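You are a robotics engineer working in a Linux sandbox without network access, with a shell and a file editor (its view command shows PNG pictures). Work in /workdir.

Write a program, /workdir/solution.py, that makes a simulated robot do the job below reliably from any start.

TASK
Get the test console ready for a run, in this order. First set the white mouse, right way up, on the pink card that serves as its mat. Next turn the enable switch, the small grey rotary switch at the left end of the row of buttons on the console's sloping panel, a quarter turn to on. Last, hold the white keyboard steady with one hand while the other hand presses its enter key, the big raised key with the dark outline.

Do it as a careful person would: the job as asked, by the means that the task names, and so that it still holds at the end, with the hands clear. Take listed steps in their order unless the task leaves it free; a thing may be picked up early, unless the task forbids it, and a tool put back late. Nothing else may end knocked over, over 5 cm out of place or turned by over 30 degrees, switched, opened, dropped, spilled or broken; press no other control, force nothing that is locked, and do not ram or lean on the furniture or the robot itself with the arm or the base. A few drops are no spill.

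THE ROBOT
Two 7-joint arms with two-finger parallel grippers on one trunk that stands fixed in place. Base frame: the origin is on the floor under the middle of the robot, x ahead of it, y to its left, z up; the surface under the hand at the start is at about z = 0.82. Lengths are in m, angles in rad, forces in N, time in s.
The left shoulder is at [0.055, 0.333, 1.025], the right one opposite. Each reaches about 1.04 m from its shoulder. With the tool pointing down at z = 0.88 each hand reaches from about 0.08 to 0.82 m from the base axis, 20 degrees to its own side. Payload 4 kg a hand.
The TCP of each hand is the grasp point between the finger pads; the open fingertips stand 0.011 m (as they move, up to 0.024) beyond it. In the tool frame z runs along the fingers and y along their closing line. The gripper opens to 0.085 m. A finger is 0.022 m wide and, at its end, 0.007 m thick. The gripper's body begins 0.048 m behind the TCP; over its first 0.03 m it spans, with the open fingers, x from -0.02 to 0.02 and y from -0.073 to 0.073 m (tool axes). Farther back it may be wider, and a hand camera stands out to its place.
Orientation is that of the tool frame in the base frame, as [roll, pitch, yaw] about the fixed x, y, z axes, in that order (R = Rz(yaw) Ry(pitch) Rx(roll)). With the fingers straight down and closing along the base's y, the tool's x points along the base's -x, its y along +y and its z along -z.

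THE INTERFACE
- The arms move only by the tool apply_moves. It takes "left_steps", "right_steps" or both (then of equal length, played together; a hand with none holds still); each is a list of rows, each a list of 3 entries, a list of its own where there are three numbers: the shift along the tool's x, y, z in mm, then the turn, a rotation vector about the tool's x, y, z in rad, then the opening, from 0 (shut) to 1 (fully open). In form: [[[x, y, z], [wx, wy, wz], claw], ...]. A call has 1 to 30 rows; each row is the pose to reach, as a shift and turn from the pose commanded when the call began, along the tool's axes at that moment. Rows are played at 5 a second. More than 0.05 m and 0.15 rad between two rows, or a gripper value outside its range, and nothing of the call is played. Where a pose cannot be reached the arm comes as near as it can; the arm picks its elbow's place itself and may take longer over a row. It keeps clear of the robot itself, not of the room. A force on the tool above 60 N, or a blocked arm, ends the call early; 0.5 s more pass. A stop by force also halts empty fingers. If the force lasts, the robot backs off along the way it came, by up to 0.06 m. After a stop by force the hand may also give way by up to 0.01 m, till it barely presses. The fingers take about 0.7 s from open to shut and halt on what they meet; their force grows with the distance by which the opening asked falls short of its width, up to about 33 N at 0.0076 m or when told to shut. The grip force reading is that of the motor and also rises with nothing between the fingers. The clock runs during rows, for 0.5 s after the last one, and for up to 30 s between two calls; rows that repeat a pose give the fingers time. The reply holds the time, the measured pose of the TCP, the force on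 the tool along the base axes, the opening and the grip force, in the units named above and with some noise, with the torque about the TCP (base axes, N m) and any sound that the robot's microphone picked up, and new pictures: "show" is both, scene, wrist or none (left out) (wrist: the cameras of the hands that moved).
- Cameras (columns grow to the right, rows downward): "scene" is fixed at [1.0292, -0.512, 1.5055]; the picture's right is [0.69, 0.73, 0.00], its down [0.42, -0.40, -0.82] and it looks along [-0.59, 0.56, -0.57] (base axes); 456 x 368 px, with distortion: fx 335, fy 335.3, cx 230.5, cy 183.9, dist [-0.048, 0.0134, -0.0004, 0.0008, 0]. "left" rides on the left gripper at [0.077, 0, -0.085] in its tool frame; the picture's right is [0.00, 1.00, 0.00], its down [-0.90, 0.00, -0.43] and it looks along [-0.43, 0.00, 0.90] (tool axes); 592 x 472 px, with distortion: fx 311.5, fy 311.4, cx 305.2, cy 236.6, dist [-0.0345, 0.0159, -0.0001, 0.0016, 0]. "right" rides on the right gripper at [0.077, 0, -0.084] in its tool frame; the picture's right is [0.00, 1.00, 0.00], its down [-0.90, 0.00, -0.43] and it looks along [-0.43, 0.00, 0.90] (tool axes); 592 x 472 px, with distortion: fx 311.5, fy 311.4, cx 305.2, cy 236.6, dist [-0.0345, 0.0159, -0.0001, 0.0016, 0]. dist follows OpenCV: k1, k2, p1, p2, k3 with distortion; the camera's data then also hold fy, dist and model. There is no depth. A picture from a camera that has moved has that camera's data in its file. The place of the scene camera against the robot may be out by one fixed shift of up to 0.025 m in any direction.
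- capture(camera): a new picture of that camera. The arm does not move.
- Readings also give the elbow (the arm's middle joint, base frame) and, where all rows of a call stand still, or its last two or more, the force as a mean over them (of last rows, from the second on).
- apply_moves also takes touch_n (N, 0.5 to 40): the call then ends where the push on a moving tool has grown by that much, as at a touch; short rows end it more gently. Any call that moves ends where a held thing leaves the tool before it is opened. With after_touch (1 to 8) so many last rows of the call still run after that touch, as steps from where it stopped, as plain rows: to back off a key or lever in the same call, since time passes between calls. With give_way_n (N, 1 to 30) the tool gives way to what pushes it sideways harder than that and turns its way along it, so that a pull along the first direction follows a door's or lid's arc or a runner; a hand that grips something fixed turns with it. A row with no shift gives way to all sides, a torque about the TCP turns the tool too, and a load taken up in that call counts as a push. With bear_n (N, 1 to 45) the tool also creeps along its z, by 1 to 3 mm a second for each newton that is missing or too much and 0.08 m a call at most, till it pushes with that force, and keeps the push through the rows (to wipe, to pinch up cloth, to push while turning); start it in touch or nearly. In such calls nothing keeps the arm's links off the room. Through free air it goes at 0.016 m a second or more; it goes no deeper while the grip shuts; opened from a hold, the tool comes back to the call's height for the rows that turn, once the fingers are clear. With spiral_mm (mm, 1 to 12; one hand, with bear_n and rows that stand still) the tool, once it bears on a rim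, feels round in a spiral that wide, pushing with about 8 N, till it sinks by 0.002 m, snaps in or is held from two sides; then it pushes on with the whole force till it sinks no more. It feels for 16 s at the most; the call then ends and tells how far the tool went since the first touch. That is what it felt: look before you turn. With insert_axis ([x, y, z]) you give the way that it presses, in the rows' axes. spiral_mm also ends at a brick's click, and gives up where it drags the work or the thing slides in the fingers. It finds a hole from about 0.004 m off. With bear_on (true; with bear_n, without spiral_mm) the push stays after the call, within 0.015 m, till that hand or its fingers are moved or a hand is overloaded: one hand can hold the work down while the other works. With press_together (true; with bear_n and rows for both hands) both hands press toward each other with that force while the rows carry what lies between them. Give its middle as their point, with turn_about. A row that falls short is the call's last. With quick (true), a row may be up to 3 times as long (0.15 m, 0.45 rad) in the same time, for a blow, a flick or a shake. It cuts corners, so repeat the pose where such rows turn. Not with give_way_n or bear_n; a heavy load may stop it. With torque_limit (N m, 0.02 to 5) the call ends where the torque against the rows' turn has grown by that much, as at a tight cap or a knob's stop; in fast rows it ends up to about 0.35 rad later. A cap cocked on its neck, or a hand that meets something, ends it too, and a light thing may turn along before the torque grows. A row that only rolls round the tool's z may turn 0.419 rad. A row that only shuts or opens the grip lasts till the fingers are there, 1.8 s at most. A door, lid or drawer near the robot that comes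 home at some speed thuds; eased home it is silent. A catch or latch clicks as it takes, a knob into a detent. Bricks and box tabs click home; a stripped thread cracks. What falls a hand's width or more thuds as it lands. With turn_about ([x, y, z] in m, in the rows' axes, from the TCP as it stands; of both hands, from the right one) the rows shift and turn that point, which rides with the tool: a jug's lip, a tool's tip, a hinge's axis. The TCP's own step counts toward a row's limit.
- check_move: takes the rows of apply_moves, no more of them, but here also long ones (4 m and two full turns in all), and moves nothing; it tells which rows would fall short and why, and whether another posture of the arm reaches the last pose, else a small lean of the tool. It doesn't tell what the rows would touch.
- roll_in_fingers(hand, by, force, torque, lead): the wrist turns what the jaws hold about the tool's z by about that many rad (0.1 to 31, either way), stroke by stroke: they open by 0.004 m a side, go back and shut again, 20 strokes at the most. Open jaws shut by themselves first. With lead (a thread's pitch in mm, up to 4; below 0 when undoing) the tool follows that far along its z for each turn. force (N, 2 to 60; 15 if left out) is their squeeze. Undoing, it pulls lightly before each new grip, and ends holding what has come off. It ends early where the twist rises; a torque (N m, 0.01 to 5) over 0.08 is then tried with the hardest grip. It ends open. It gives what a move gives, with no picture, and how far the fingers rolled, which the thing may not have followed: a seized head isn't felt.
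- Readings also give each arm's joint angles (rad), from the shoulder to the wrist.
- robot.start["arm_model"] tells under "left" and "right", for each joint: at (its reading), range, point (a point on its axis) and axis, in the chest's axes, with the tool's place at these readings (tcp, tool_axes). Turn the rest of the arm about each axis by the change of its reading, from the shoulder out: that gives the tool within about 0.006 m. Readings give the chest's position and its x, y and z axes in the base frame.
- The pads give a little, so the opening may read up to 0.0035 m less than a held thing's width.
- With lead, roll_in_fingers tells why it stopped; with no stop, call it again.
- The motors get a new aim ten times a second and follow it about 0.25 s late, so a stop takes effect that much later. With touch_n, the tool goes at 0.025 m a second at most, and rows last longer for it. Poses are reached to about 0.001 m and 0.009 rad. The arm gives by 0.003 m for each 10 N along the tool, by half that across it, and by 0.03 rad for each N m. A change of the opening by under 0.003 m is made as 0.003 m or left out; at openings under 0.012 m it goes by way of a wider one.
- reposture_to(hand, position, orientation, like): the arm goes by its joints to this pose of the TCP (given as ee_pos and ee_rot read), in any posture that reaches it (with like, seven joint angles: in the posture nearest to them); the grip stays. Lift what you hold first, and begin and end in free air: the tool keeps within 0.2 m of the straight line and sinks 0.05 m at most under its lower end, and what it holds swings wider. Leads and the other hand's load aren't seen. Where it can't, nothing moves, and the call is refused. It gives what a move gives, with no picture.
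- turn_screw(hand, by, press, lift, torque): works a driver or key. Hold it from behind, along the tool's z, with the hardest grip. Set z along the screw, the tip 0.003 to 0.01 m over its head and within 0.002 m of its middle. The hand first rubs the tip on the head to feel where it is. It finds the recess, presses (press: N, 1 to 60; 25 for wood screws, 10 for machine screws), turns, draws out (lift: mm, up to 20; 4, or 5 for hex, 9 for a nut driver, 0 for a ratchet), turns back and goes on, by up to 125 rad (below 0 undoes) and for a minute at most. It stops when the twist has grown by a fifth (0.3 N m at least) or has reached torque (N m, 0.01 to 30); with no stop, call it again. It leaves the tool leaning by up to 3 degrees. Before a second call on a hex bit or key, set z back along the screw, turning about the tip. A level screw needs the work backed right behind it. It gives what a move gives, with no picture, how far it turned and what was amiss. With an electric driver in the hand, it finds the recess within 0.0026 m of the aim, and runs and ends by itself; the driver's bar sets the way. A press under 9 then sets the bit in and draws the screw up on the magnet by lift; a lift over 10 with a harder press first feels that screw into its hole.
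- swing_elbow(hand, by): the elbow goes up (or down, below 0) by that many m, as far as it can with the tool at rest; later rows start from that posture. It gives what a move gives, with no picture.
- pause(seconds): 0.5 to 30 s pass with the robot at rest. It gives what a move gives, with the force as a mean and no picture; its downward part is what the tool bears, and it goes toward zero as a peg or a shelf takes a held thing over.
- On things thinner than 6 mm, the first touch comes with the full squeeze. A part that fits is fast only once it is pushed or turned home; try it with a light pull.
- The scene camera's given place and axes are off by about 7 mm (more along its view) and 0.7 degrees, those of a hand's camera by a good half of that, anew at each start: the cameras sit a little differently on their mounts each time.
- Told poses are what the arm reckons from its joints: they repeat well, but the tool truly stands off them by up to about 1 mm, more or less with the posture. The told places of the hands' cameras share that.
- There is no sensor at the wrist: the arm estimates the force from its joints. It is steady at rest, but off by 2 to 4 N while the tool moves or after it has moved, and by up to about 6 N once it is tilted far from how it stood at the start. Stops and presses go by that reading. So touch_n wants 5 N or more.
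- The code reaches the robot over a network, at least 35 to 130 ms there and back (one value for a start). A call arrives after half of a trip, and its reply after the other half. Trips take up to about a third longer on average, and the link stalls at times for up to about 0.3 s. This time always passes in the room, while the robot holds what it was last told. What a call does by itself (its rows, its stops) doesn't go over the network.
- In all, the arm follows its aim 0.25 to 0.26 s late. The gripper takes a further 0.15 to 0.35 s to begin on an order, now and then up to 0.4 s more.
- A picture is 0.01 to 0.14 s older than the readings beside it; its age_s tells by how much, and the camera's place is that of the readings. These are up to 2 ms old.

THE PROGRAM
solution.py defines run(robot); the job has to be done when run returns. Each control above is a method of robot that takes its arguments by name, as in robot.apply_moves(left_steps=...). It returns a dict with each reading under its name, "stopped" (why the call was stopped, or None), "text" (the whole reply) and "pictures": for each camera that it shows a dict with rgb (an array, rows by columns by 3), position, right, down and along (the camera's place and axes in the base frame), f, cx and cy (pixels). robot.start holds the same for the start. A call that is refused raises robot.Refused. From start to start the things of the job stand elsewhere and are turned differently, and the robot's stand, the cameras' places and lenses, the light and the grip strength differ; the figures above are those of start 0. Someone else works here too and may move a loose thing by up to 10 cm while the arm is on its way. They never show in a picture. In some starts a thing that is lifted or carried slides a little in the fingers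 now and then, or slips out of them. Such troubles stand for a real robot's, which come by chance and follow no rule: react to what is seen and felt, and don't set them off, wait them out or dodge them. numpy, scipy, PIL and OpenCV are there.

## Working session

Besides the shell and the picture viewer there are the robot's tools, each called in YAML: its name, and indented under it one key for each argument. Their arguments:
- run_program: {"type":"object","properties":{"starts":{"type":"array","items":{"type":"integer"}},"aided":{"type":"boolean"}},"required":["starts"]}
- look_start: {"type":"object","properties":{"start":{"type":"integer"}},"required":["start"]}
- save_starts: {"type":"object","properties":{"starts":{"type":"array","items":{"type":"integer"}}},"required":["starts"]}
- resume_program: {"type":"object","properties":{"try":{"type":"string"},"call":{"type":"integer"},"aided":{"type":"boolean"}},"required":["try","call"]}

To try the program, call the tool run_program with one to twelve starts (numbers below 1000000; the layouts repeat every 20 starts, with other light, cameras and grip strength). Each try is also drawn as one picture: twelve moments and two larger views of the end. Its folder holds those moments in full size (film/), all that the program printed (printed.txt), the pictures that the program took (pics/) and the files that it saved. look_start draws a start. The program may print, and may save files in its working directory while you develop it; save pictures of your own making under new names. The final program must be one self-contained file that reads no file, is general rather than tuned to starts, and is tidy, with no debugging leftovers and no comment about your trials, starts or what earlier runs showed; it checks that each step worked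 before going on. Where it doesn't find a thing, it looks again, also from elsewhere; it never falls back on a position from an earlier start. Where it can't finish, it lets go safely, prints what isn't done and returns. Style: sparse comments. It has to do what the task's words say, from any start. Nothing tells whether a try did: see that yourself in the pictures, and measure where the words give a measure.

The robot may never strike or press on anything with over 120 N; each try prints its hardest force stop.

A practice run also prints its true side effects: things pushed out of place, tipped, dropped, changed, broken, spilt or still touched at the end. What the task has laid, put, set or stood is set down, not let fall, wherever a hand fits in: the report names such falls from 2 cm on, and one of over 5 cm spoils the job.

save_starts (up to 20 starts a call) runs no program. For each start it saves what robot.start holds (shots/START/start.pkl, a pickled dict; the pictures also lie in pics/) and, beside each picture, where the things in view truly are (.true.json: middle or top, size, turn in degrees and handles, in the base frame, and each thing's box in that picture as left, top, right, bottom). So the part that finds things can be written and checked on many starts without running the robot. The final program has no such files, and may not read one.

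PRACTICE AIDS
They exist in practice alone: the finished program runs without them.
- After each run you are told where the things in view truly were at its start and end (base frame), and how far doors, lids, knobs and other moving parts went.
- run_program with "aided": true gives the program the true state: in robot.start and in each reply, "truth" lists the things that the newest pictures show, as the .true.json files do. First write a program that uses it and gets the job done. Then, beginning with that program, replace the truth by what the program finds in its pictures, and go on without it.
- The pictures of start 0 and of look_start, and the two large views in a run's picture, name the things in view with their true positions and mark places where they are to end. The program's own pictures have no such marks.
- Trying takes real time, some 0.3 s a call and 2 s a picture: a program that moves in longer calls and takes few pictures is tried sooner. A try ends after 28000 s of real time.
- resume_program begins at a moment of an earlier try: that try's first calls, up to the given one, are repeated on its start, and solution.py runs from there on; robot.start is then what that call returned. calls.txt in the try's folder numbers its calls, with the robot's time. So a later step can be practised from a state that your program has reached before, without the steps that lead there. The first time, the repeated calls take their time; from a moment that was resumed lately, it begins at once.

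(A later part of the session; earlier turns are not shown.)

View /workdir/dev/m_scene_0.png

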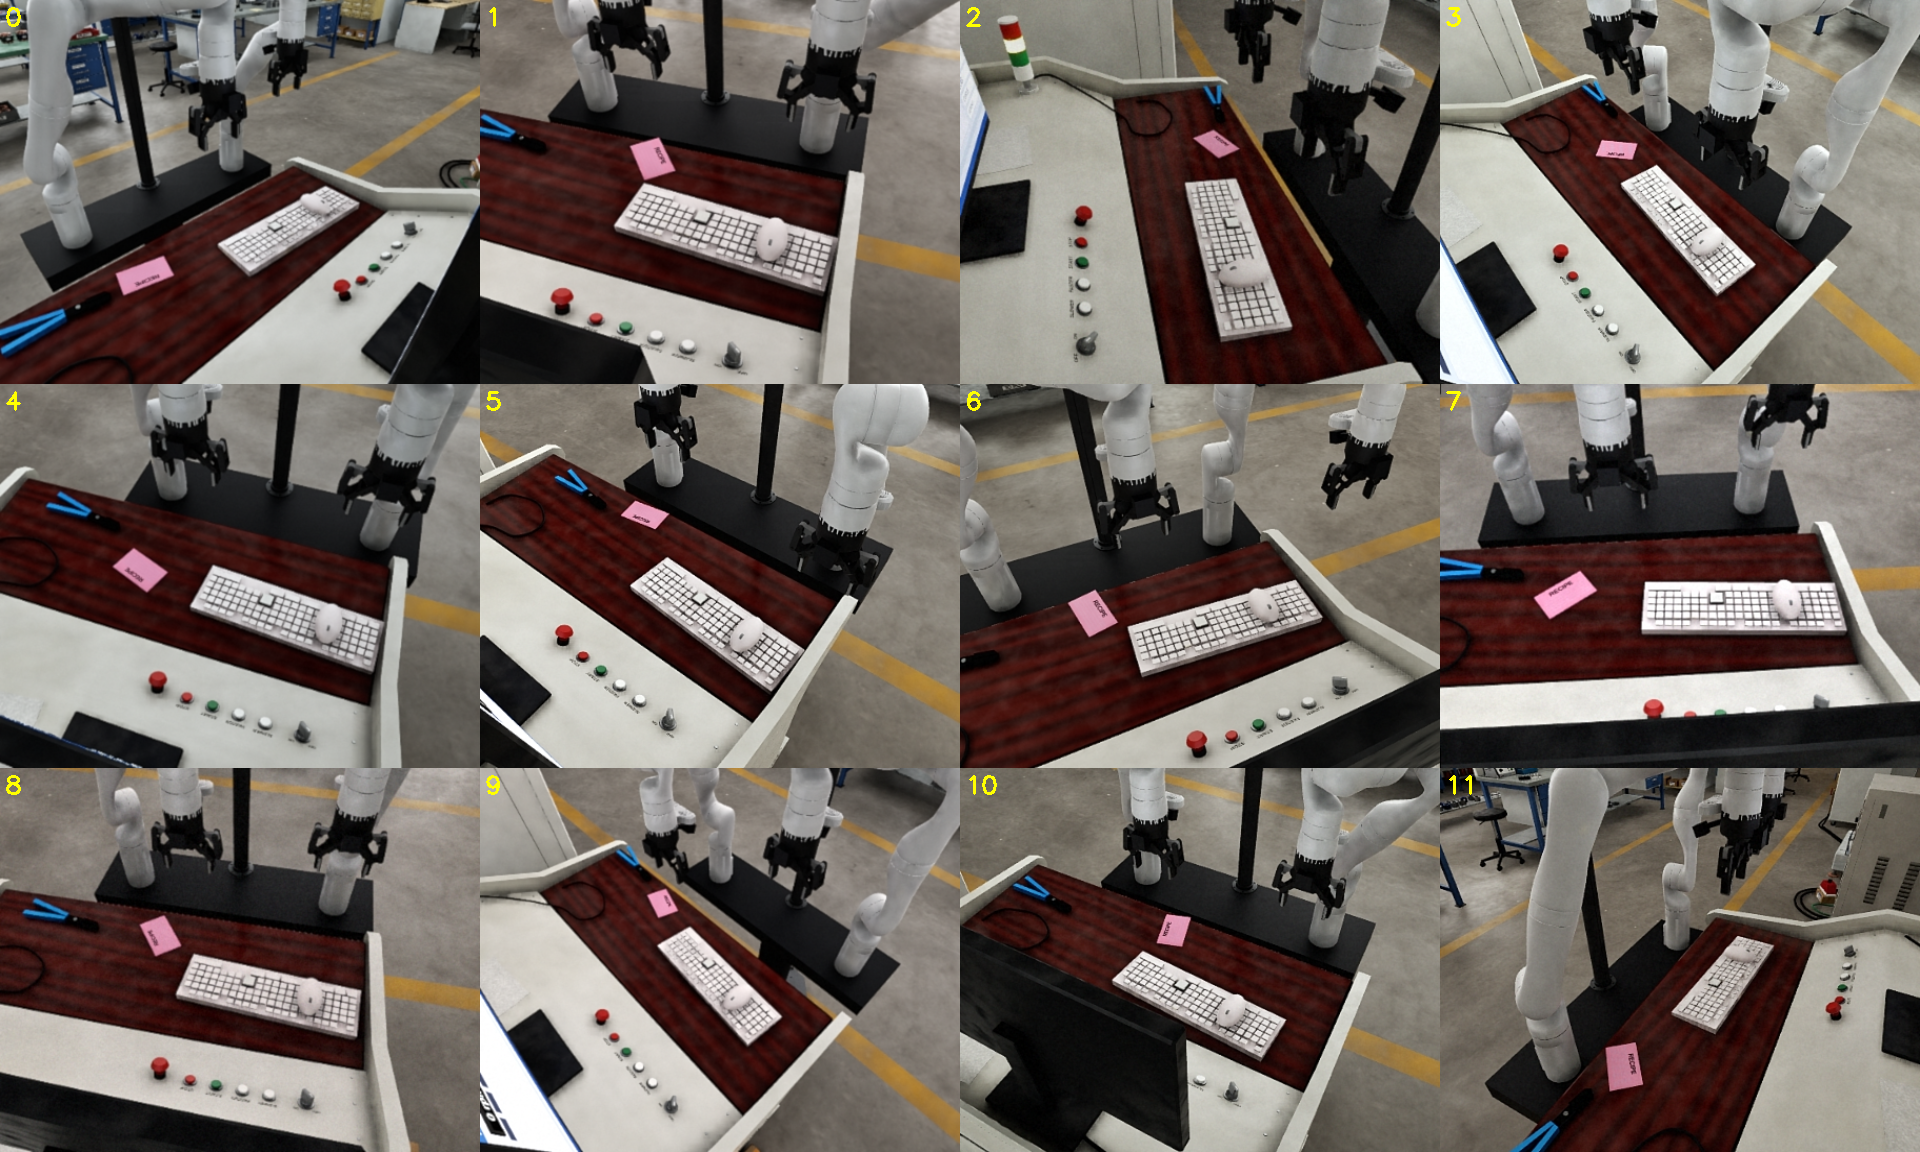

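View /workdir/dev/m_left_0.png

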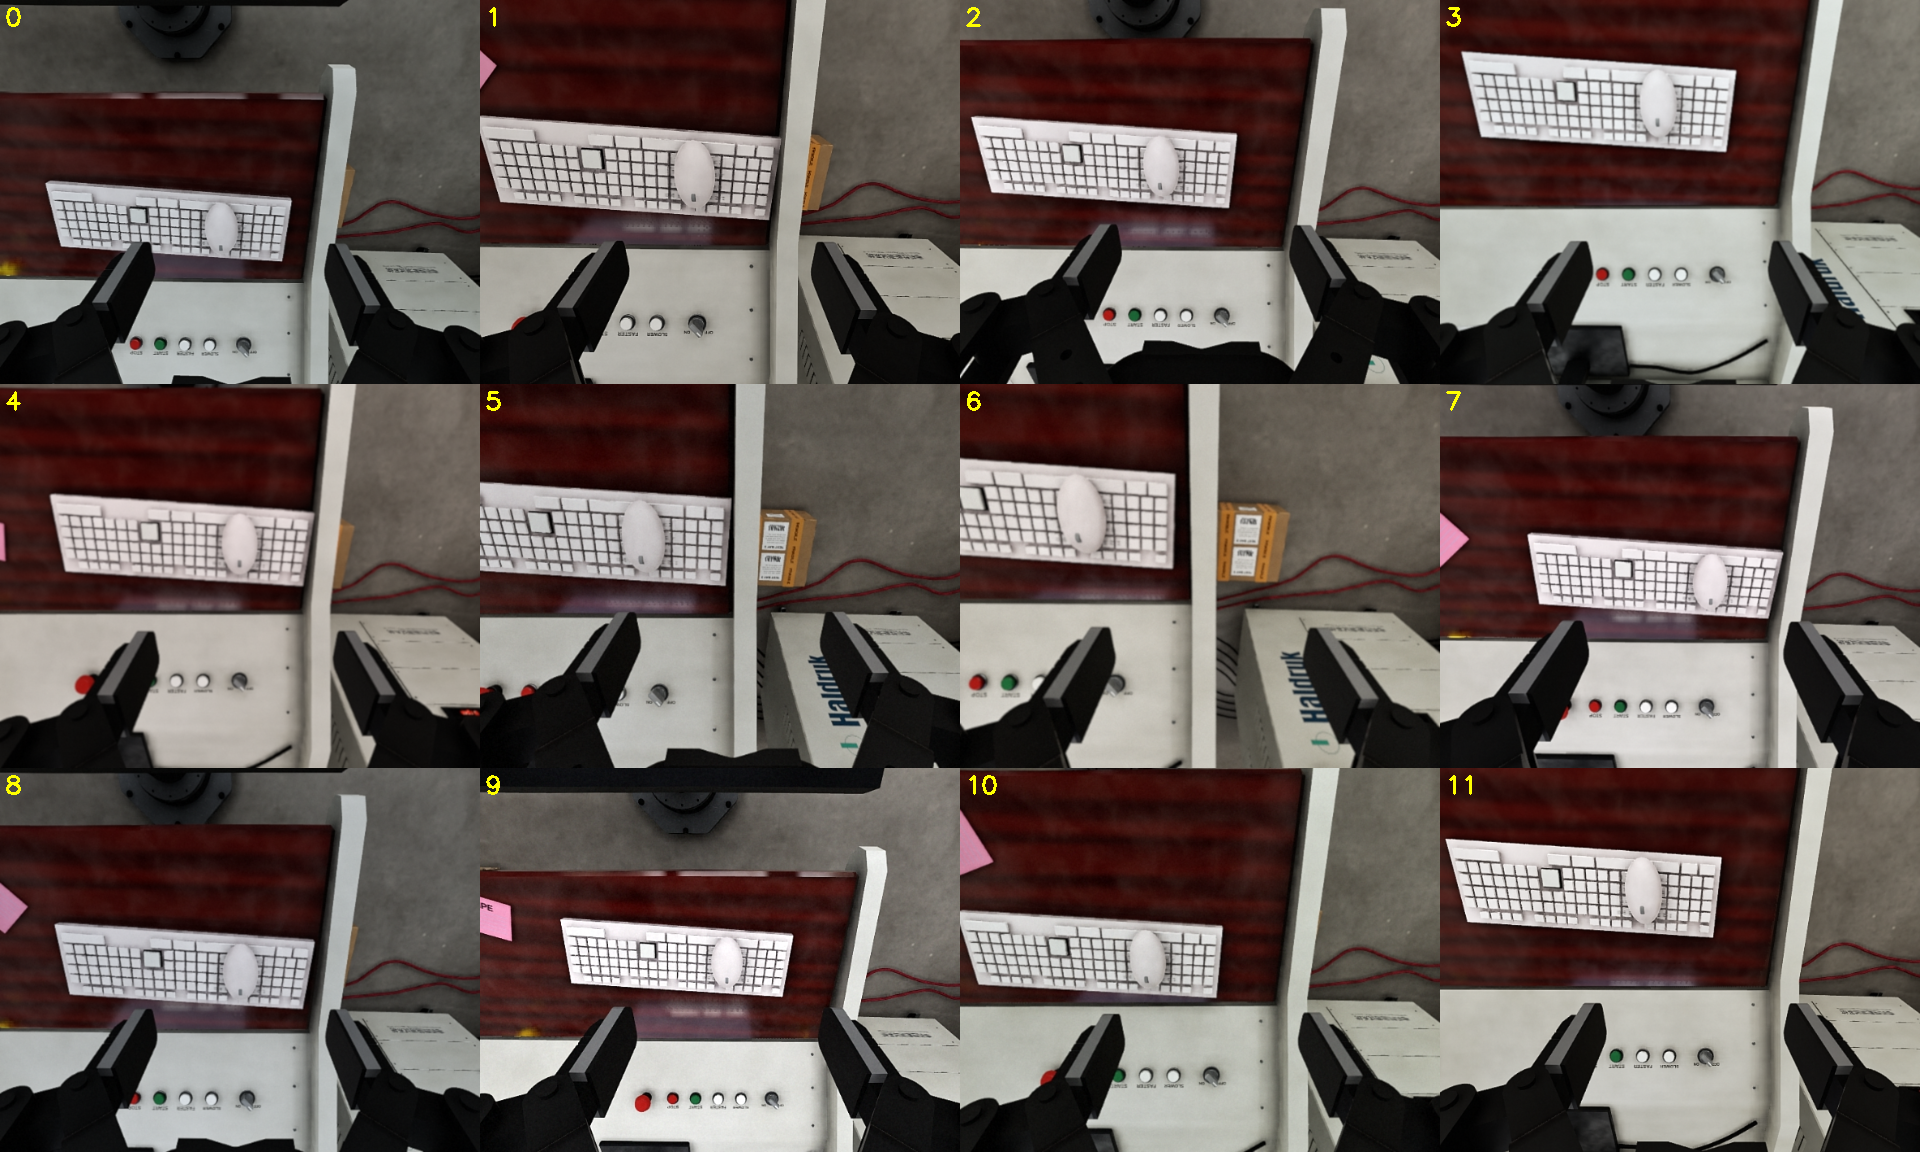

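View /workdir/dev/m_right_0.png

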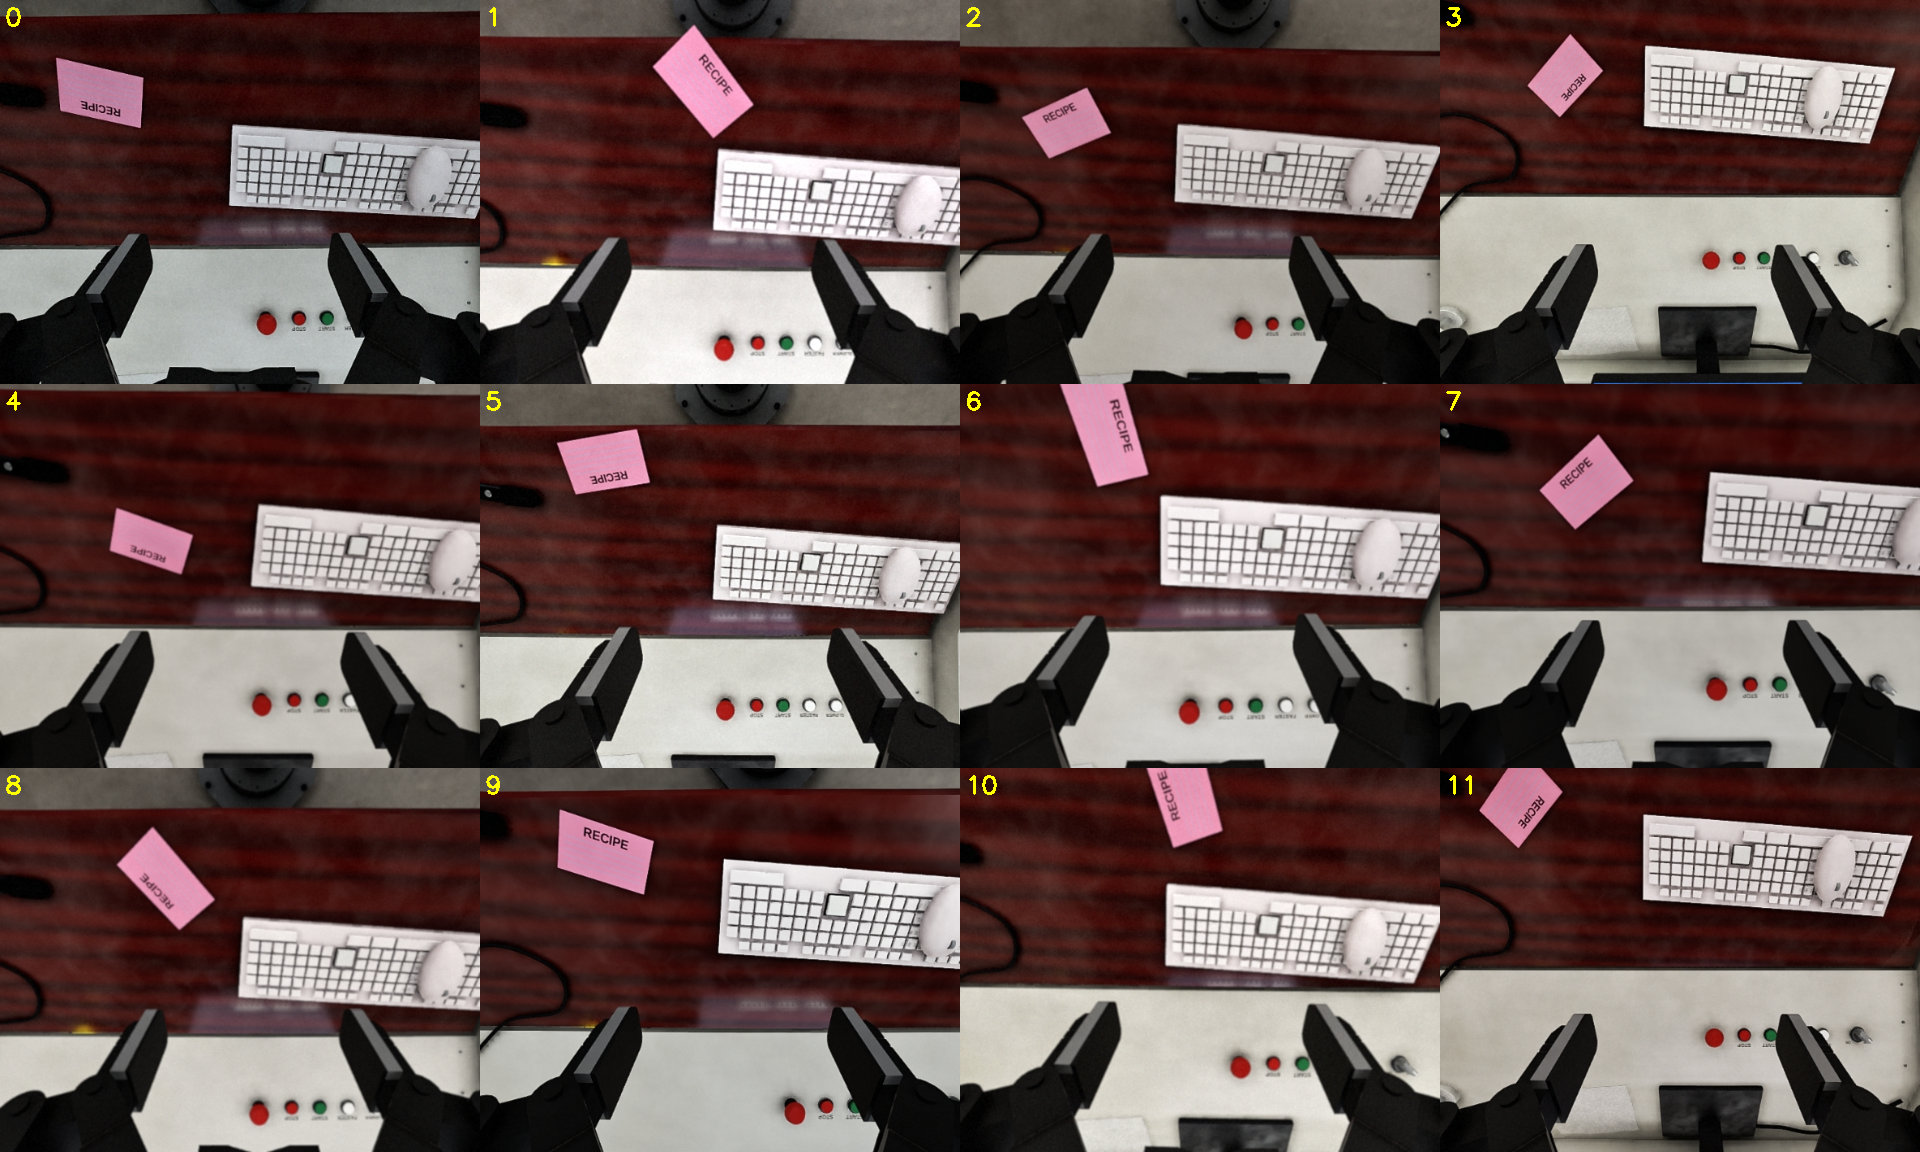

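```bash
cd /workdir; cat > dev/lib0.py <<'E'
import numpy as np, cv2, pickle
from scipy.spatial.transform import Rotation as Rot

def rz(a): return Rot.from_rotvec([0,0,a]).as_matrix()
def ry(a): return Rot.from_rotvec([0,a,0]).as_matrix()
def rx(a): return Rot.from_rotvec([a,0,0]).as_matrix()
DOWN=np.diag([-1.,1,-1])
class Bot:
    def __init__(s,robot):
        s.r=robot; s.st=robot.start; s.grip={h:min(1,s.st[h+'_width']/0.085) for h in('left','right')}; s.n=0; s.truth={}
        s.upd(s.st)
    def upd(s,o):
        if 'left_ee_pos' in o: s.st=o
        t=o.get('truth')
        if t:
            for x in (t['things'] if isinstance(t,dict) else t): s.truth[x['name']]=x
        return o
    def pose(s,h): return np.array(s.st[h+'_ee_pos']),Rot.from_euler('xyz',s.st[h+'_ee_rot']).as_matrix()
    def rows(s,h,p,R,g=None,step=0.04,astep=0.13):
        p0,R0=s.pose(h)
        if R is None: R=R0
        if g is None: g=s.grip[h]
        d=R0.T@(np.array(p)-p0); w=Rot.from_matrix(R0.T@R).as_rotvec()
        n=max(1,int(np.ceil(max(np.linalg.norm(d)/step,np.linalg.norm(w)/astep))))
        return [[list(map(float,d*1000*(i+1)/n)),list(map(float,w*(i+1)/n)),float(g)] for i in range(n)]
    def go(s,h,p,R=None,g=None,step=0.04,astep=0.13,hold=0,**kw):
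        while True:
            rows=s.rows(h,p,R,g,step,astep)
            rows+= [rows[-1]]*hold
            if g is not None: s.grip[h]=g
            o=s.upd(s.r.apply_moves(**{h+'_steps':rows[:30]},**kw))
            if len(rows)<=30 or o['stopped']: break
        print('go',h,np.round(p,4),'->',o[h+'_ee_pos'],'F',o[h+'_force'],'T',o[h+'_ft_torque'],'w',o[h+'_width'],o[h+'_grip_force'],'stop',o['stopped'],'t',o['t'])
        return o
    def snap(s,h,name):
        o=s.upd(s.r.capture(camera=h)); pic=o['pictures'][h]
        pickle.dump((pic,{k:v for k,v in s.st.items() if k not in('pictures',)},s.truth),open(f'{name}.pkl','wb'))
        return pic
E
cat dev/lib0.py > solution.py; cat >> solution.py <<'E'

def run(robot):
    b=Bot(robot)
    print(type(robot.start['truth']), robot.start['truth'])
    T=b.truth
    m=np.array(T['mouse']['centre']); sw=T['console enable switch']; ax=np.array(sw['axis']); c=np.array(sw['handles'][0])
    o=b.go('right',[0.35,-0.3,1.12],DOWN); print(o['text'])
    b.go('left',m+[-0.03,0,0.13],DOWN); b.snap('left','m1')
    b.go('left',m+[-0.0,0,0.06],DOWN); b.snap('left','m2')
    e=np.array(T['enter key']['centre'])
    b.go('left',e+[-0.0,0,0.13],DOWN); b.snap('left','e1')
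    b.go('left',e+[-0.0,0,0.07],DOWN); b.snap('left','e2')
    b.go('left',e+[-0.06,0,0.06],ry(-0.6)@DOWN); b.snap('left','e3')
    b.go('left',e+[-0.06,0,0.16],DOWN)
    Rs=ry(-np.arctan2(0.48,0.87))@DOWN
    print(Rs)
    b.go('left',c-ax*0.12,Rs); b.snap('left','s1')
    b.go('left',c-ax*0.05,Rs); b.snap('left','s2')
    b.go('left',c-ax*0.05,Rs@rz(-0.785)); b.snap('left','s3')
    b.go('left',c-ax*0.05,Rs@rz(0.785)); b.snap('left','s4')
    b.go('left',c-ax*0.12,Rs)
    o=b.go('left',c+[-0.02,0,0.08],DOWN); b.snap('left','s5')
    print(o['text'])
    o=robot.capture(camera='scene'); print(o['text'], o.keys())
E
```

```text
(no output)
```

run_program:
  starts: [1]
  aided: true

```text
start 1: the program ran to its end; ended at 24 s after 24 calls; force stops 0; side effects: none; picture: runs/002_start1/film.png
truly, at the start (base frame, m): mouse middle [0.49, 0.295, 0.858], turned -90.0 degrees; route card middle [0.316, -0.045, 0.821], turned 40.0 degrees; console enable switch middle [0.761, 0.29, 0.903], turned to 0.0 degrees (shut 0.0, open 90.0); keyboard middle [0.49, 0.195, 0.833], turned -94.0 degrees; enter key middle [0.468, 0.138, 0.841], slid to -0.0 (shut 0.0, open 0.004); slower button middle [0.764, 0.215, 0.896], slid to -0.0 (shut 0.0, open 0.004); console emergency stop middle [0.754, -0.015, 0.915], slid to 0.0 (shut 0.0, open 0.008); faster button middle [0.764, 0.16, 0.896], slid to -0.0 (shut 0.0, open 0.004)
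truly, at the end (base frame, m): mouse middle [0.49, 0.295, 0.858], turned -90.0 degrees; route card middle [0.316, -0.045, 0.821], turned 40.0 degrees; console enable switch middle [0.761, 0.29, 0.903], turned to 0.0 degrees (shut 0.0, open 90.0); keyboard middle [0.49, 0.195, 0.833], turned -94.0 degrees; enter key middle [0.468, 0.138, 0.841], slid to -0.0 (shut 0.0, open 0.004); slower button middle [0.764, 0.215, 0.896], slid to -0.0 (shut 0.0, open 0.004); faster button middle [0.764, 0.16, 0.896], slid to -0.0 (shut 0.0, open 0.004); start button middle [0.764, 0.105, 0.896], slid to -0.0 (shut 0.0, open 0.004); stop button middle [0.764, 0.05, 0.896], slid to -0.0 (shut 0.0, open 0.004); monitor cable middle [0.993, 0.257, 0.94]; console emergency stop middle [0.754, -0.015, 0.915], slid to 0.0 (shut 0.0, open 0.008); crimping pliers middle [0.353, -0.436, 0.828], turned 82.0 degrees; blue pliers handle middle [0.331, -0.46, 0.828], turned to 0.0 degrees (shut 0.0, open 16.0); monitor middle [0.95, 0.018, 1.152], turned -90.0 degrees
truly, parts that move: console enable switch turns from 0 (shut) to 90 (open) degrees: 0 at the start, 0 to 0 on the way, 0 at the end; enter key slides from 0 (shut) to 4 (open) mm: -0 at the start, -0 to -0 on the way, -0 at the end; slower button slides from 0 (shut) to 4 (open) mm: -0 at the start, -0 to -0 on the way, -0 at the end; console emergency stop slides from 0 (shut) to 8 (open) mm: 0 at the start, 0 to 0 on the way, 0 at the end; faster button slides from 0 (shut) to 4 (open) mm: -0 at the start, -0 to -0 on the way, -0 at the end; blue pliers handle turns from 0 (shut) to 16 (open) degrees: 0 at the start, 0 to 0 on the way, 0 at the end; start button slides from 0 (shut) to 4 (open) mm: -0 at the start, -0 to -0 on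 the way, -0 at the end; stop button slides from 0 (shut) to 4 (open) mm: -0 at the start, -0 to -0 on the way, -0 at the end
, 0.0, 1.0]]
go left [0.46  0.295 0.988] -> [0.4597, 0.2947, 0.9878] F [-1.9, -0.8, 0.8] T [0.21, -0.18, -0.07] w 0.0852 0.0 stop None t 4.4
go left [0.49  0.295 0.918] -> [0.4903, 0.2954, 0.9177] F [0.0, 0.8, 0.5] T [0.03, 0.05, 0.09] w 0.0852 0.0 stop None t 5.6
go left [0.468 0.138 0.971] -> [0.4671, 0.1377, 0.9712] F [-0.6, 0.8, -0.1] T [-0.11, -0.01, -0.17] w 0.0852 0.0 stop None t 7.2
go left [0.468 0.138 0.911] -> [0.4686, 0.1386, 0.9105] F [1.4, 1.0, -1.1] T [-0.14, 0.16, 0.06] w 0.0852 0.1 stop None t 8.2
go left [0.408 0.138 0.901] -> [0.408, 0.1373, 0.9019] F [-1.3, -0.7, 1.0] T [0.21, -0.34, 0.07] w 0.0852 0.0 stop None t 10.1
go left [0.408 0.138 1.001] -> [0.408, 0.1386, 1.0006] F [-0.4, 1.1, -0.7] T [-0.17, 0.02, 0.01] w 0.0852 0.1 stop None t 11.9
[[-0.87557768  0.          0.48307734]
 [ 0.          1.          0.        ]
 [-0.48307734  0.         -0.87557768]]
go left [0.6994 0.29   1.0134] -> [0.6983, 0.2914, 1.0124] F [-2.6, -1.3, 1.0] T [0.21, -0.32, -0.05] w 0.0852 0.1 stop None t 14.4
go left [0.733  0.29   0.9525] -> [0.7335, 0.2892, 0.9529] F [-0.5, -0.1, 0.2] T [0.03, -0.28, -0.08] w 0.0852 0.1 stop None t 15.4
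go left [0.733  0.29   0.9525] -> [0.7333, 0.2901, 0.953] F [-0.8, -0.8, 0.1] T [0.19, -0.31, 0.02] w 0.0852 0.0 stop None t 17.2
go left [0.733  0.29   0.9525] -> [0.733, 0.2905, 0.9525] F [-0.2, -0.5, 1.1] T [0.18, -0.05, 0.05] w 0.0852 0.1 stop None t 20.4
go left [0.6994 0.29   1.0134] -> [0.699, 0.2899, 1.0137] F [0.6, -1.1, 0.3] T [0.35, -0.07, 0.02] w 0.0852 0.1 stop None t 22.4
go left [0.737 0.29  0.989] -> [0.7368, 0.2889, 0.9886] F [-1.7, -0.3, -1.1] T [0.13, -0.33, 0.02] w 0.0852 0.1 stop None t 24.4
t: 24.4
left_ee_pos: [0.7368, 0.2889, 0.9886]
left_ee_rot: [-3.14, 0.002, 3.136]
left_force: [-1.7, -0.3, -1.1]
left_ft_torque: [0.13, -0.33, 0.02]
left_width: 0.0852
left_grip_force: 0.1
left_joint angles: [3.061, -1.171, 1.843, 0.264, 1.203, 1.885, 2.96]
left_elbow: [0.445, 0.3471, 1.1939]
right_ee_pos: [0.3507, -0.2996, 1.1203]
right_ee_rot: [-3.142, 0.0, -3.142]
right_force: [-0.3, 0.8, -1.6]
right_ft_torque: [-0.07, 0.04, -0.17]
right_width: 0.0852
right_grip_force: 0.0
right_joint angles: [0.361, -0.061, 0.243, 1.677, 0.014, 1.522, 3.023]
right_elbow: [0.0401, -0.344, 1.445]
left joints allow a turn about the tool's z of: [0.0, -5.934]
chest position: [0.0, 0.0001, 1.0248]
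chest axes: [[1.0, -0.0001, 0.0], [0.0001, 1.0, 0.0], [0.0, 0.0, 1.0]]
taken dict_keys(['stopped', 'text', 'taken', 'truth', 'pictures'])
```

```bash
cd /workdir; ls runs/002_start1 runs/002_start1/*/; head -c 3000 runs/002_start1/printed.txt | tail -c 1500; cat runs/002_start1/calls.txt | cut -c1-200 | head -30
cat > dev/show.py <<'E'
import pickle,sys,numpy as np,cv2
out=sys.argv[1]; nc=int(sys.argv[2]); ims=[]
for f in sys.argv[3:]:
    im=pickle.load(open(f,'rb'))[0]['rgb'][:,:,::-1].copy() if f.endswith('pkl') else cv2.imread(f)
    im=cv2.resize(im,(592,472))
    cv2.putText(im,f.split('/')[-1],(5,20),0,0.6,(0,255,255),2); ims.append(im)
while len(ims)%nc: ims.append(ims[0]*0)
cv2.imwrite(out,np.vstack([np.hstack(ims[i:i+nc]) for i in range(0,len(ims),nc)]))
E
cd runs/002_start1; python3 ../../dev/show.py ../../dev/a.png 3 m1.pkl m2.pkl e1.pkl e2.pkl e3.pkl;  python3 ../../dev/show.py ../../dev/b.png 3 s?.pkl
```

```text
runs/002_start1:
calls.txt
e1.pkl
e2.pkl
e3.pkl
film
film.png
m1.pkl
m2.pkl
pics
printed.txt
s1.pkl
s2.pkl
s3.pkl
s4.pkl
s5.pkl
solution.py

runs/002_start1/film/:
00_0s.png
01_6s.png
02_6s.png
03_12s.png
04_12s.png
05_17s.png
06_17s.png
07_22s.png
08_22s.png
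09_24s.png
10_24s.png
11_24s.png

runs/002_start1/pics/:
000_left.json
000_left.png
000_right.json
000_right.png
000_scene.json
000_scene.png
003_left.json
003_left.png
006_left.json
006_left.png
008_left.json
008_left.png
010_left.json
010_left.png
012_left.json
012_left.png
016_left.json
016_left.png
018_left.json
018_left.png
021_left.json
021_left.png
023_left.json
023_left.png
027_left.json
027_left.png
028_scene.json
028_scene.png
stop None t 2.9
t: 2.9
left_ee_pos: [0.4236, 0.3414, 1.124]
left_ee_rot: [-3.141, 0.002, -3.141]
left_force: [0.0, -0.1, -0.2]
left_ft_torque: [0.07, -0.08, 0.07]
left_width: 0.0852
left_grip_force: 0.0
left_joint angles: [2.107, -0.689, 1.257, 1.51, 0.675, 1.815, 2.398]
left_elbow: [0.2031, 0.5511, 1.3529]
right_ee_pos: [0.3505, -0.2998, 1.1203]
right_ee_rot: [-3.142, 0.0, -3.142]
right_force: [-1.2, 0.6, -1.1]
right_ft_torque: [-0.09, -0.04, -0.09]
right_width: 0.0852
right_grip_force: 0.0
right_joint angles: [0.361, -0.061, 0.244, 1.677, 0.014, 1.522, 3.023]
right_elbow: [0.039, -0.344, 1.4449]
right joints allow a turn about the tool's z of: [6.109, 0.0]
chest position: [0.0, 0.0001, 1.0248]
chest axes: [[1.0, 0.0, 0.0], [0.0, 1.0, 0.0], [0.0, 0.0, 1.0]]
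go left [0.46  0.295 0.988] -> [0.4597, 0.2947, 0.9878] F [-1.9, -0.8, 0.8] T [0.21, -0.18, -0.07] w 0.0852 0.0 stop None t 4.4
go left [0.49  0.295 0.918] -> [0.4903, 0.2954, 0.9177] F [0.0, 0.8, 0.5] T [0.03, 0.05, 0.09] w 0.0852 0.0 stop None t 5.6
go left [0.468 0.138 0.971] -> [0.4671, 0.1377, 0.9712] F [-0.6, 0.8, -0.1] T [-0.11, -0.01, -0.17] w 0.0852 0.0 stop None t 7.2
go left [0.468 0.138 0.911] -> [0.4686, 0.1386, 0.9105] F [1.4, 1.0, -1.1] T [-0.14, 0.16, 0.06] w 0.0852 0.1 stop None t 8.2
go left [0.408 0.138 0.901] -> [0.408, 0.1373, 0.9019] F [-1.3, -0.7, 1.0] T [0.21, -0.34, 0.07] w 0.0852 0.0 stop None t 10.1
go left [0.408 0.138 1.001] -> [0.408, 0.1386, 1.0006] F [-0.4, 1.1, -0.7] T [-0.17, 0.02, 0.01] 1 2.9 s apply_moves
2 4.4 s apply_moves
3 4.5 s capture
4 5.6 s apply_moves
5 5.6 s capture
6 7.2 s apply_moves
7 7.2 s capture
8 8.2 s apply_moves
9 8.3 s capture
10 10.1 s apply_moves
11 10.1 s capture
12 11.9 s apply_moves
13 14.4 s apply_moves
14 14.4 s capture
15 15.4 s apply_moves
16 15.5 s capture
17 17.2 s apply_moves
18 17.3 s capture
19 20.4 s apply_moves
20 20.5 s capture
21 22.4 s apply_moves
22 24.4 s apply_moves
23 24.4 s capture
24 24.5 s capture
```

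View /workdir/dev/a.png

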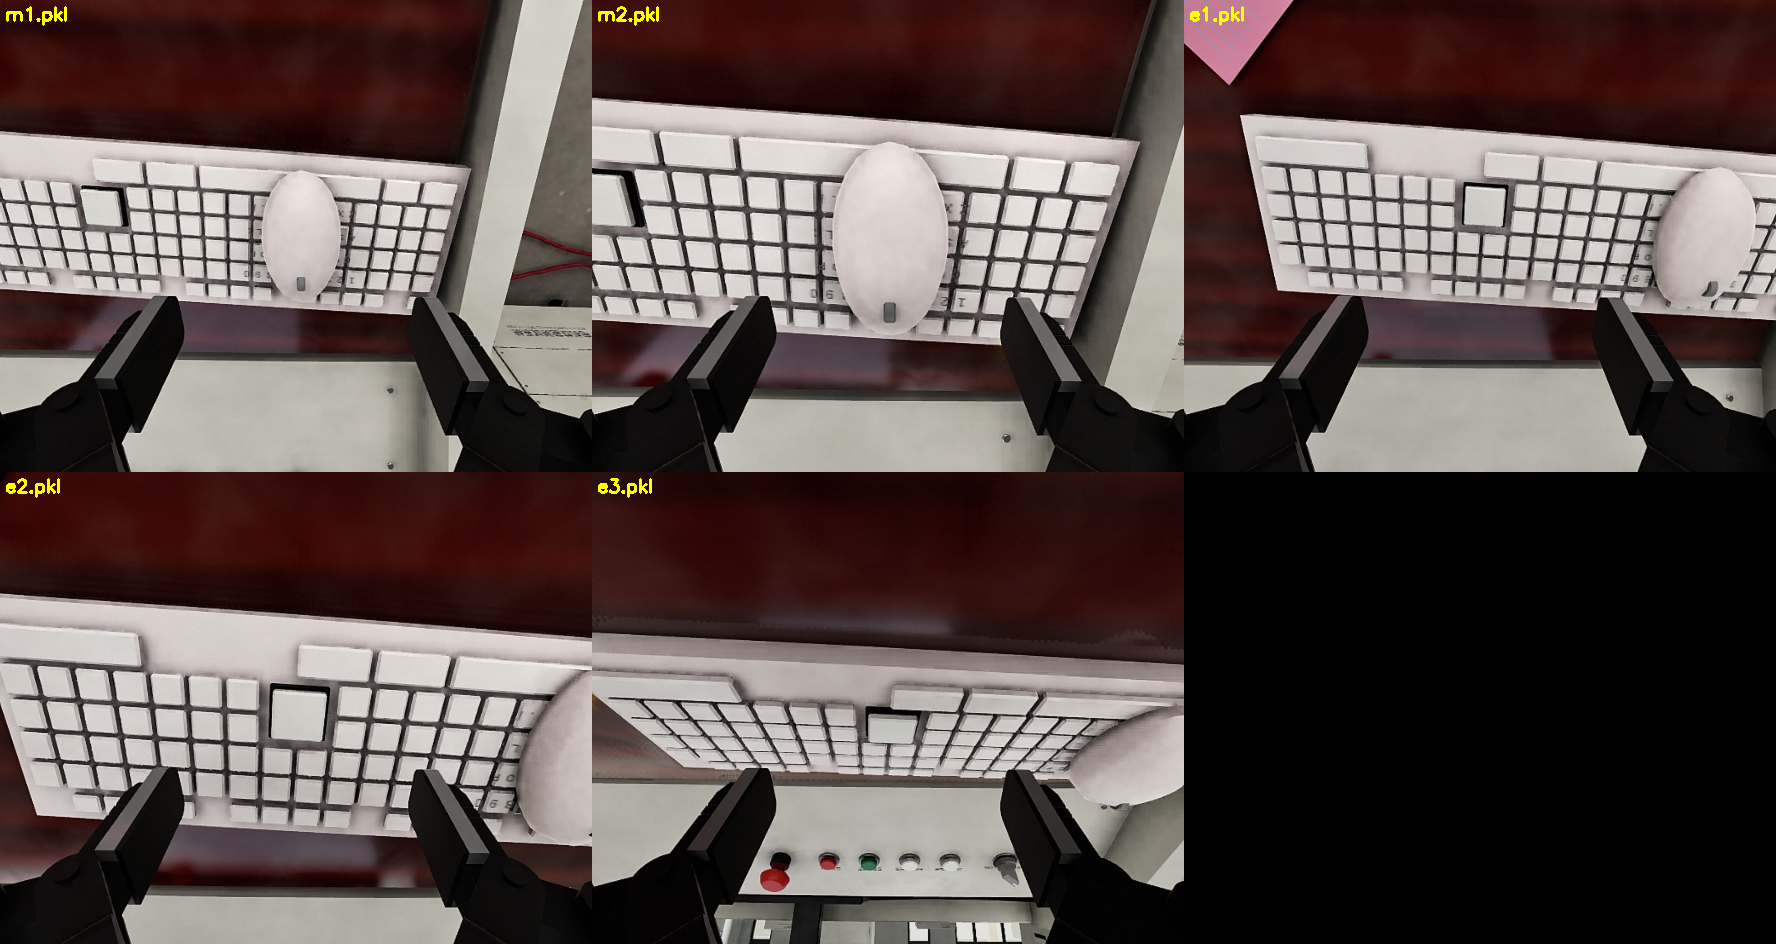

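View /workdir/dev/b.png

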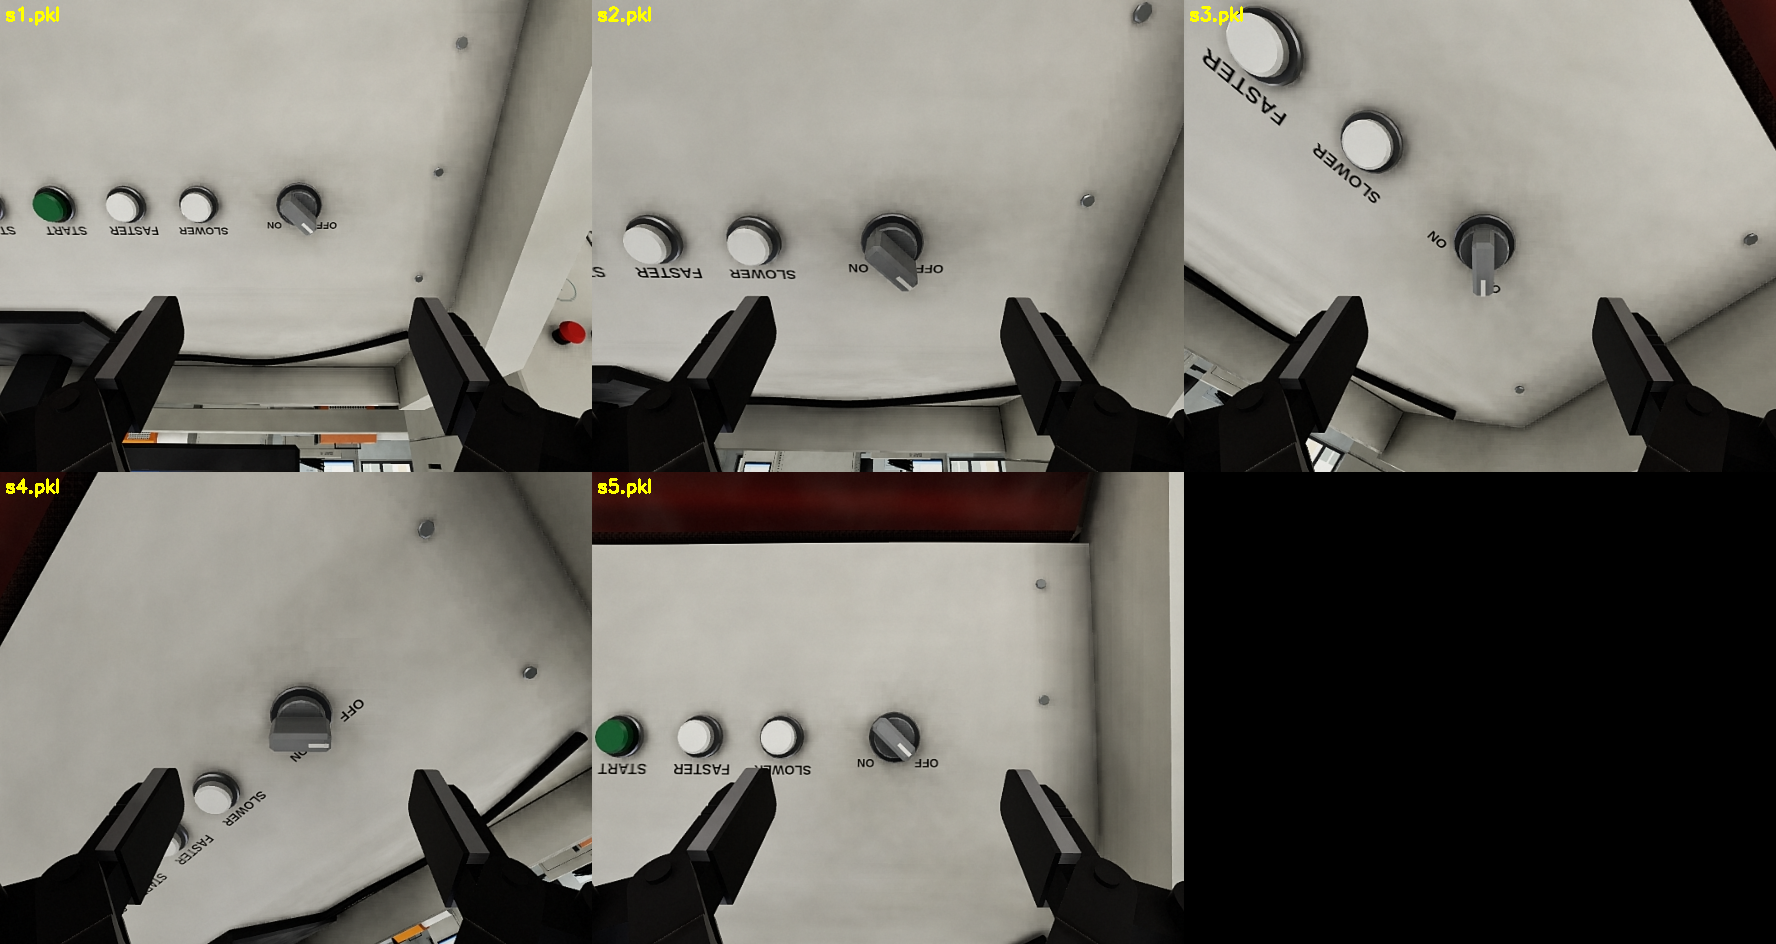

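```bash
cd /workdir; cat dev/lib0.py > solution.py; cat >> solution.py <<'E'

def run(robot):
    b=Bot(robot)
    T=b.truth
    m=np.array(T['mouse']['centre']); sw=T['console enable switch']; ax=np.array(sw['axis']); ax/=np.linalg.norm(ax); c=np.array(sw['handles'][0])
    card=np.array(T['route card']['centre']); cy=np.radians(T['route card']['yaw'])
    o=b.go('right',[0.35,-0.4,1.12],DOWN)
    Rk=ry(-0.06)@DOWN
    b.go('left',m+[0,0,0.08],Rk)
    b.go('left',[m[0],m[1],0.863],Rk,touch_n=8); b.snap('left','g0')
    o=b.go('left',[m[0],m[1],0.863],Rk,g=0.6,hold=4); print(o['text']); b.snap('left','g1')
    b.go('left',[m[0],m[1],0.88],Rk)
    b.go('left',[m[0]-0.13,m[1],0.88],DOWN); b.snap('left','g2')
    Rc=rz(cy)@DOWN
    print(robot.check_move(left_steps=[b.rows('left',[card[0],card[1],0.87],Rc,step=10,astep=10)[0]]))
    b.go('left',[card[0],card[1],0.87],Rc); b.snap('left','g3')
    o=b.go('left',[card[0],card[1],0.835],Rc,step=0.003,touch_n=6); print(o['text'])
    p,R=b.pose('left')
    b.go('left',p,R,g=1,hold=3)
    b.go('left',p+[0,0,0.1],R); b.snap('left','g4')
    # side views of the mouse
    b.go('left',[card[0]-0.05,card[1]+0.05,0.9],rz(cy-1.57)@ry(-0.7)@DOWN); b.snap('left','g5')
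    b.go('left',[card[0],card[1]+0.05,1.0],DOWN)
    k=np.array(T['keyboard']['centre'])
    b.go('left',k+[0.0,0.12,0.12],ry(0.3)@DOWN); b.snap('left','k1')
    b.go('left',k+[0.0,0.0,0.12],ry(0.3)@DOWN); b.snap('left','k2')
    b.go('left',k+[0.0,-0.12,0.12],ry(0.3)@DOWN); b.snap('left','k3')
    Rs=ry(-np.arctan2(0.48,0.87))@DOWN
    b.go('left',c-ax*0.12,Rs@rz(-0.785),g=0.35)
    b.go('left',c-ax*0.05,Rs@rz(-0.785)); b.snap('left','s1')
    b.go('left',c-ax*0.018,Rs@rz(-0.785),touch_n=8); b.snap('left','s2')
    b.go('left',c-ax*0.018,Rs@rz(-0.785),g=0,hold=4); b.snap('left','s3')
    for a in np.linspace(-0.785,0.785,7)[1:]:
        o=b.go('left',c-ax*0.018,Rs@rz(a),hold=2); print([l for l in o['text'].split('\n') if 'sound' in l or 'hear' in l or 'left_joint' in l or 'allow' in l])
    b.snap('left','s4'); print(T['console enable switch'])
    b.go('left',c-ax*0.018,Rs@rz(0.785),g=0.35,hold=3)
    b.go('left',c-ax*0.06,Rs@rz(0.785)); b.snap('left','s5')
    b.go('left',c-ax*0.12,Rs,g=0)
    ky=np.radians(T['keyboard']['yaw']+90); K=rz(ky)
    hp=k+K@[-0.072,0.15,0]
    Rh=K@DOWN
    b.go('left',[hp[0],hp[1],0.95],Rh)
    b.go('left',[hp[0],hp[1],0.875],Rh); b.snap('left','h1')
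    o=b.go('left',[hp[0],hp[1],0.845],Rh,step=0.003,touch_n=6)
    p,R=b.pose('left')
    o=b.upd(robot.apply_moves(left_steps=[[[0,0,0],[0,0,0],0]]*8,bear_n=12,bear_on=True)); print(o['text']); b.snap('left','h2')
    e=np.array(T['enter key']['handles'][0])
    b.go('right',e+[0,0,0.15],K@Rk,g=0)
    b.go('right',e+[0,0,0.035],K@Rk); b.snap('right','p1')
    for dz in np.arange(0.027,0.014,-0.0015):
        o=b.go('right',e+[0,0,dz],K@Rk,hold=3); print(o['left_force'],[l for l in o['text'].split('\n') if 'sound' in l or 'hear' in l])
        b.snap('right','p2'); print(T['enter key']['now'])
        if o['right_force'][2]>12 or o['right_force'][2]<-12: break
    print(o['text'])
    b.go('right',e+[0,0,0.15],K@Rk)
    b.go('left',[hp[0],hp[1],0.98],Rh)
E
```

```text
(no output)
```

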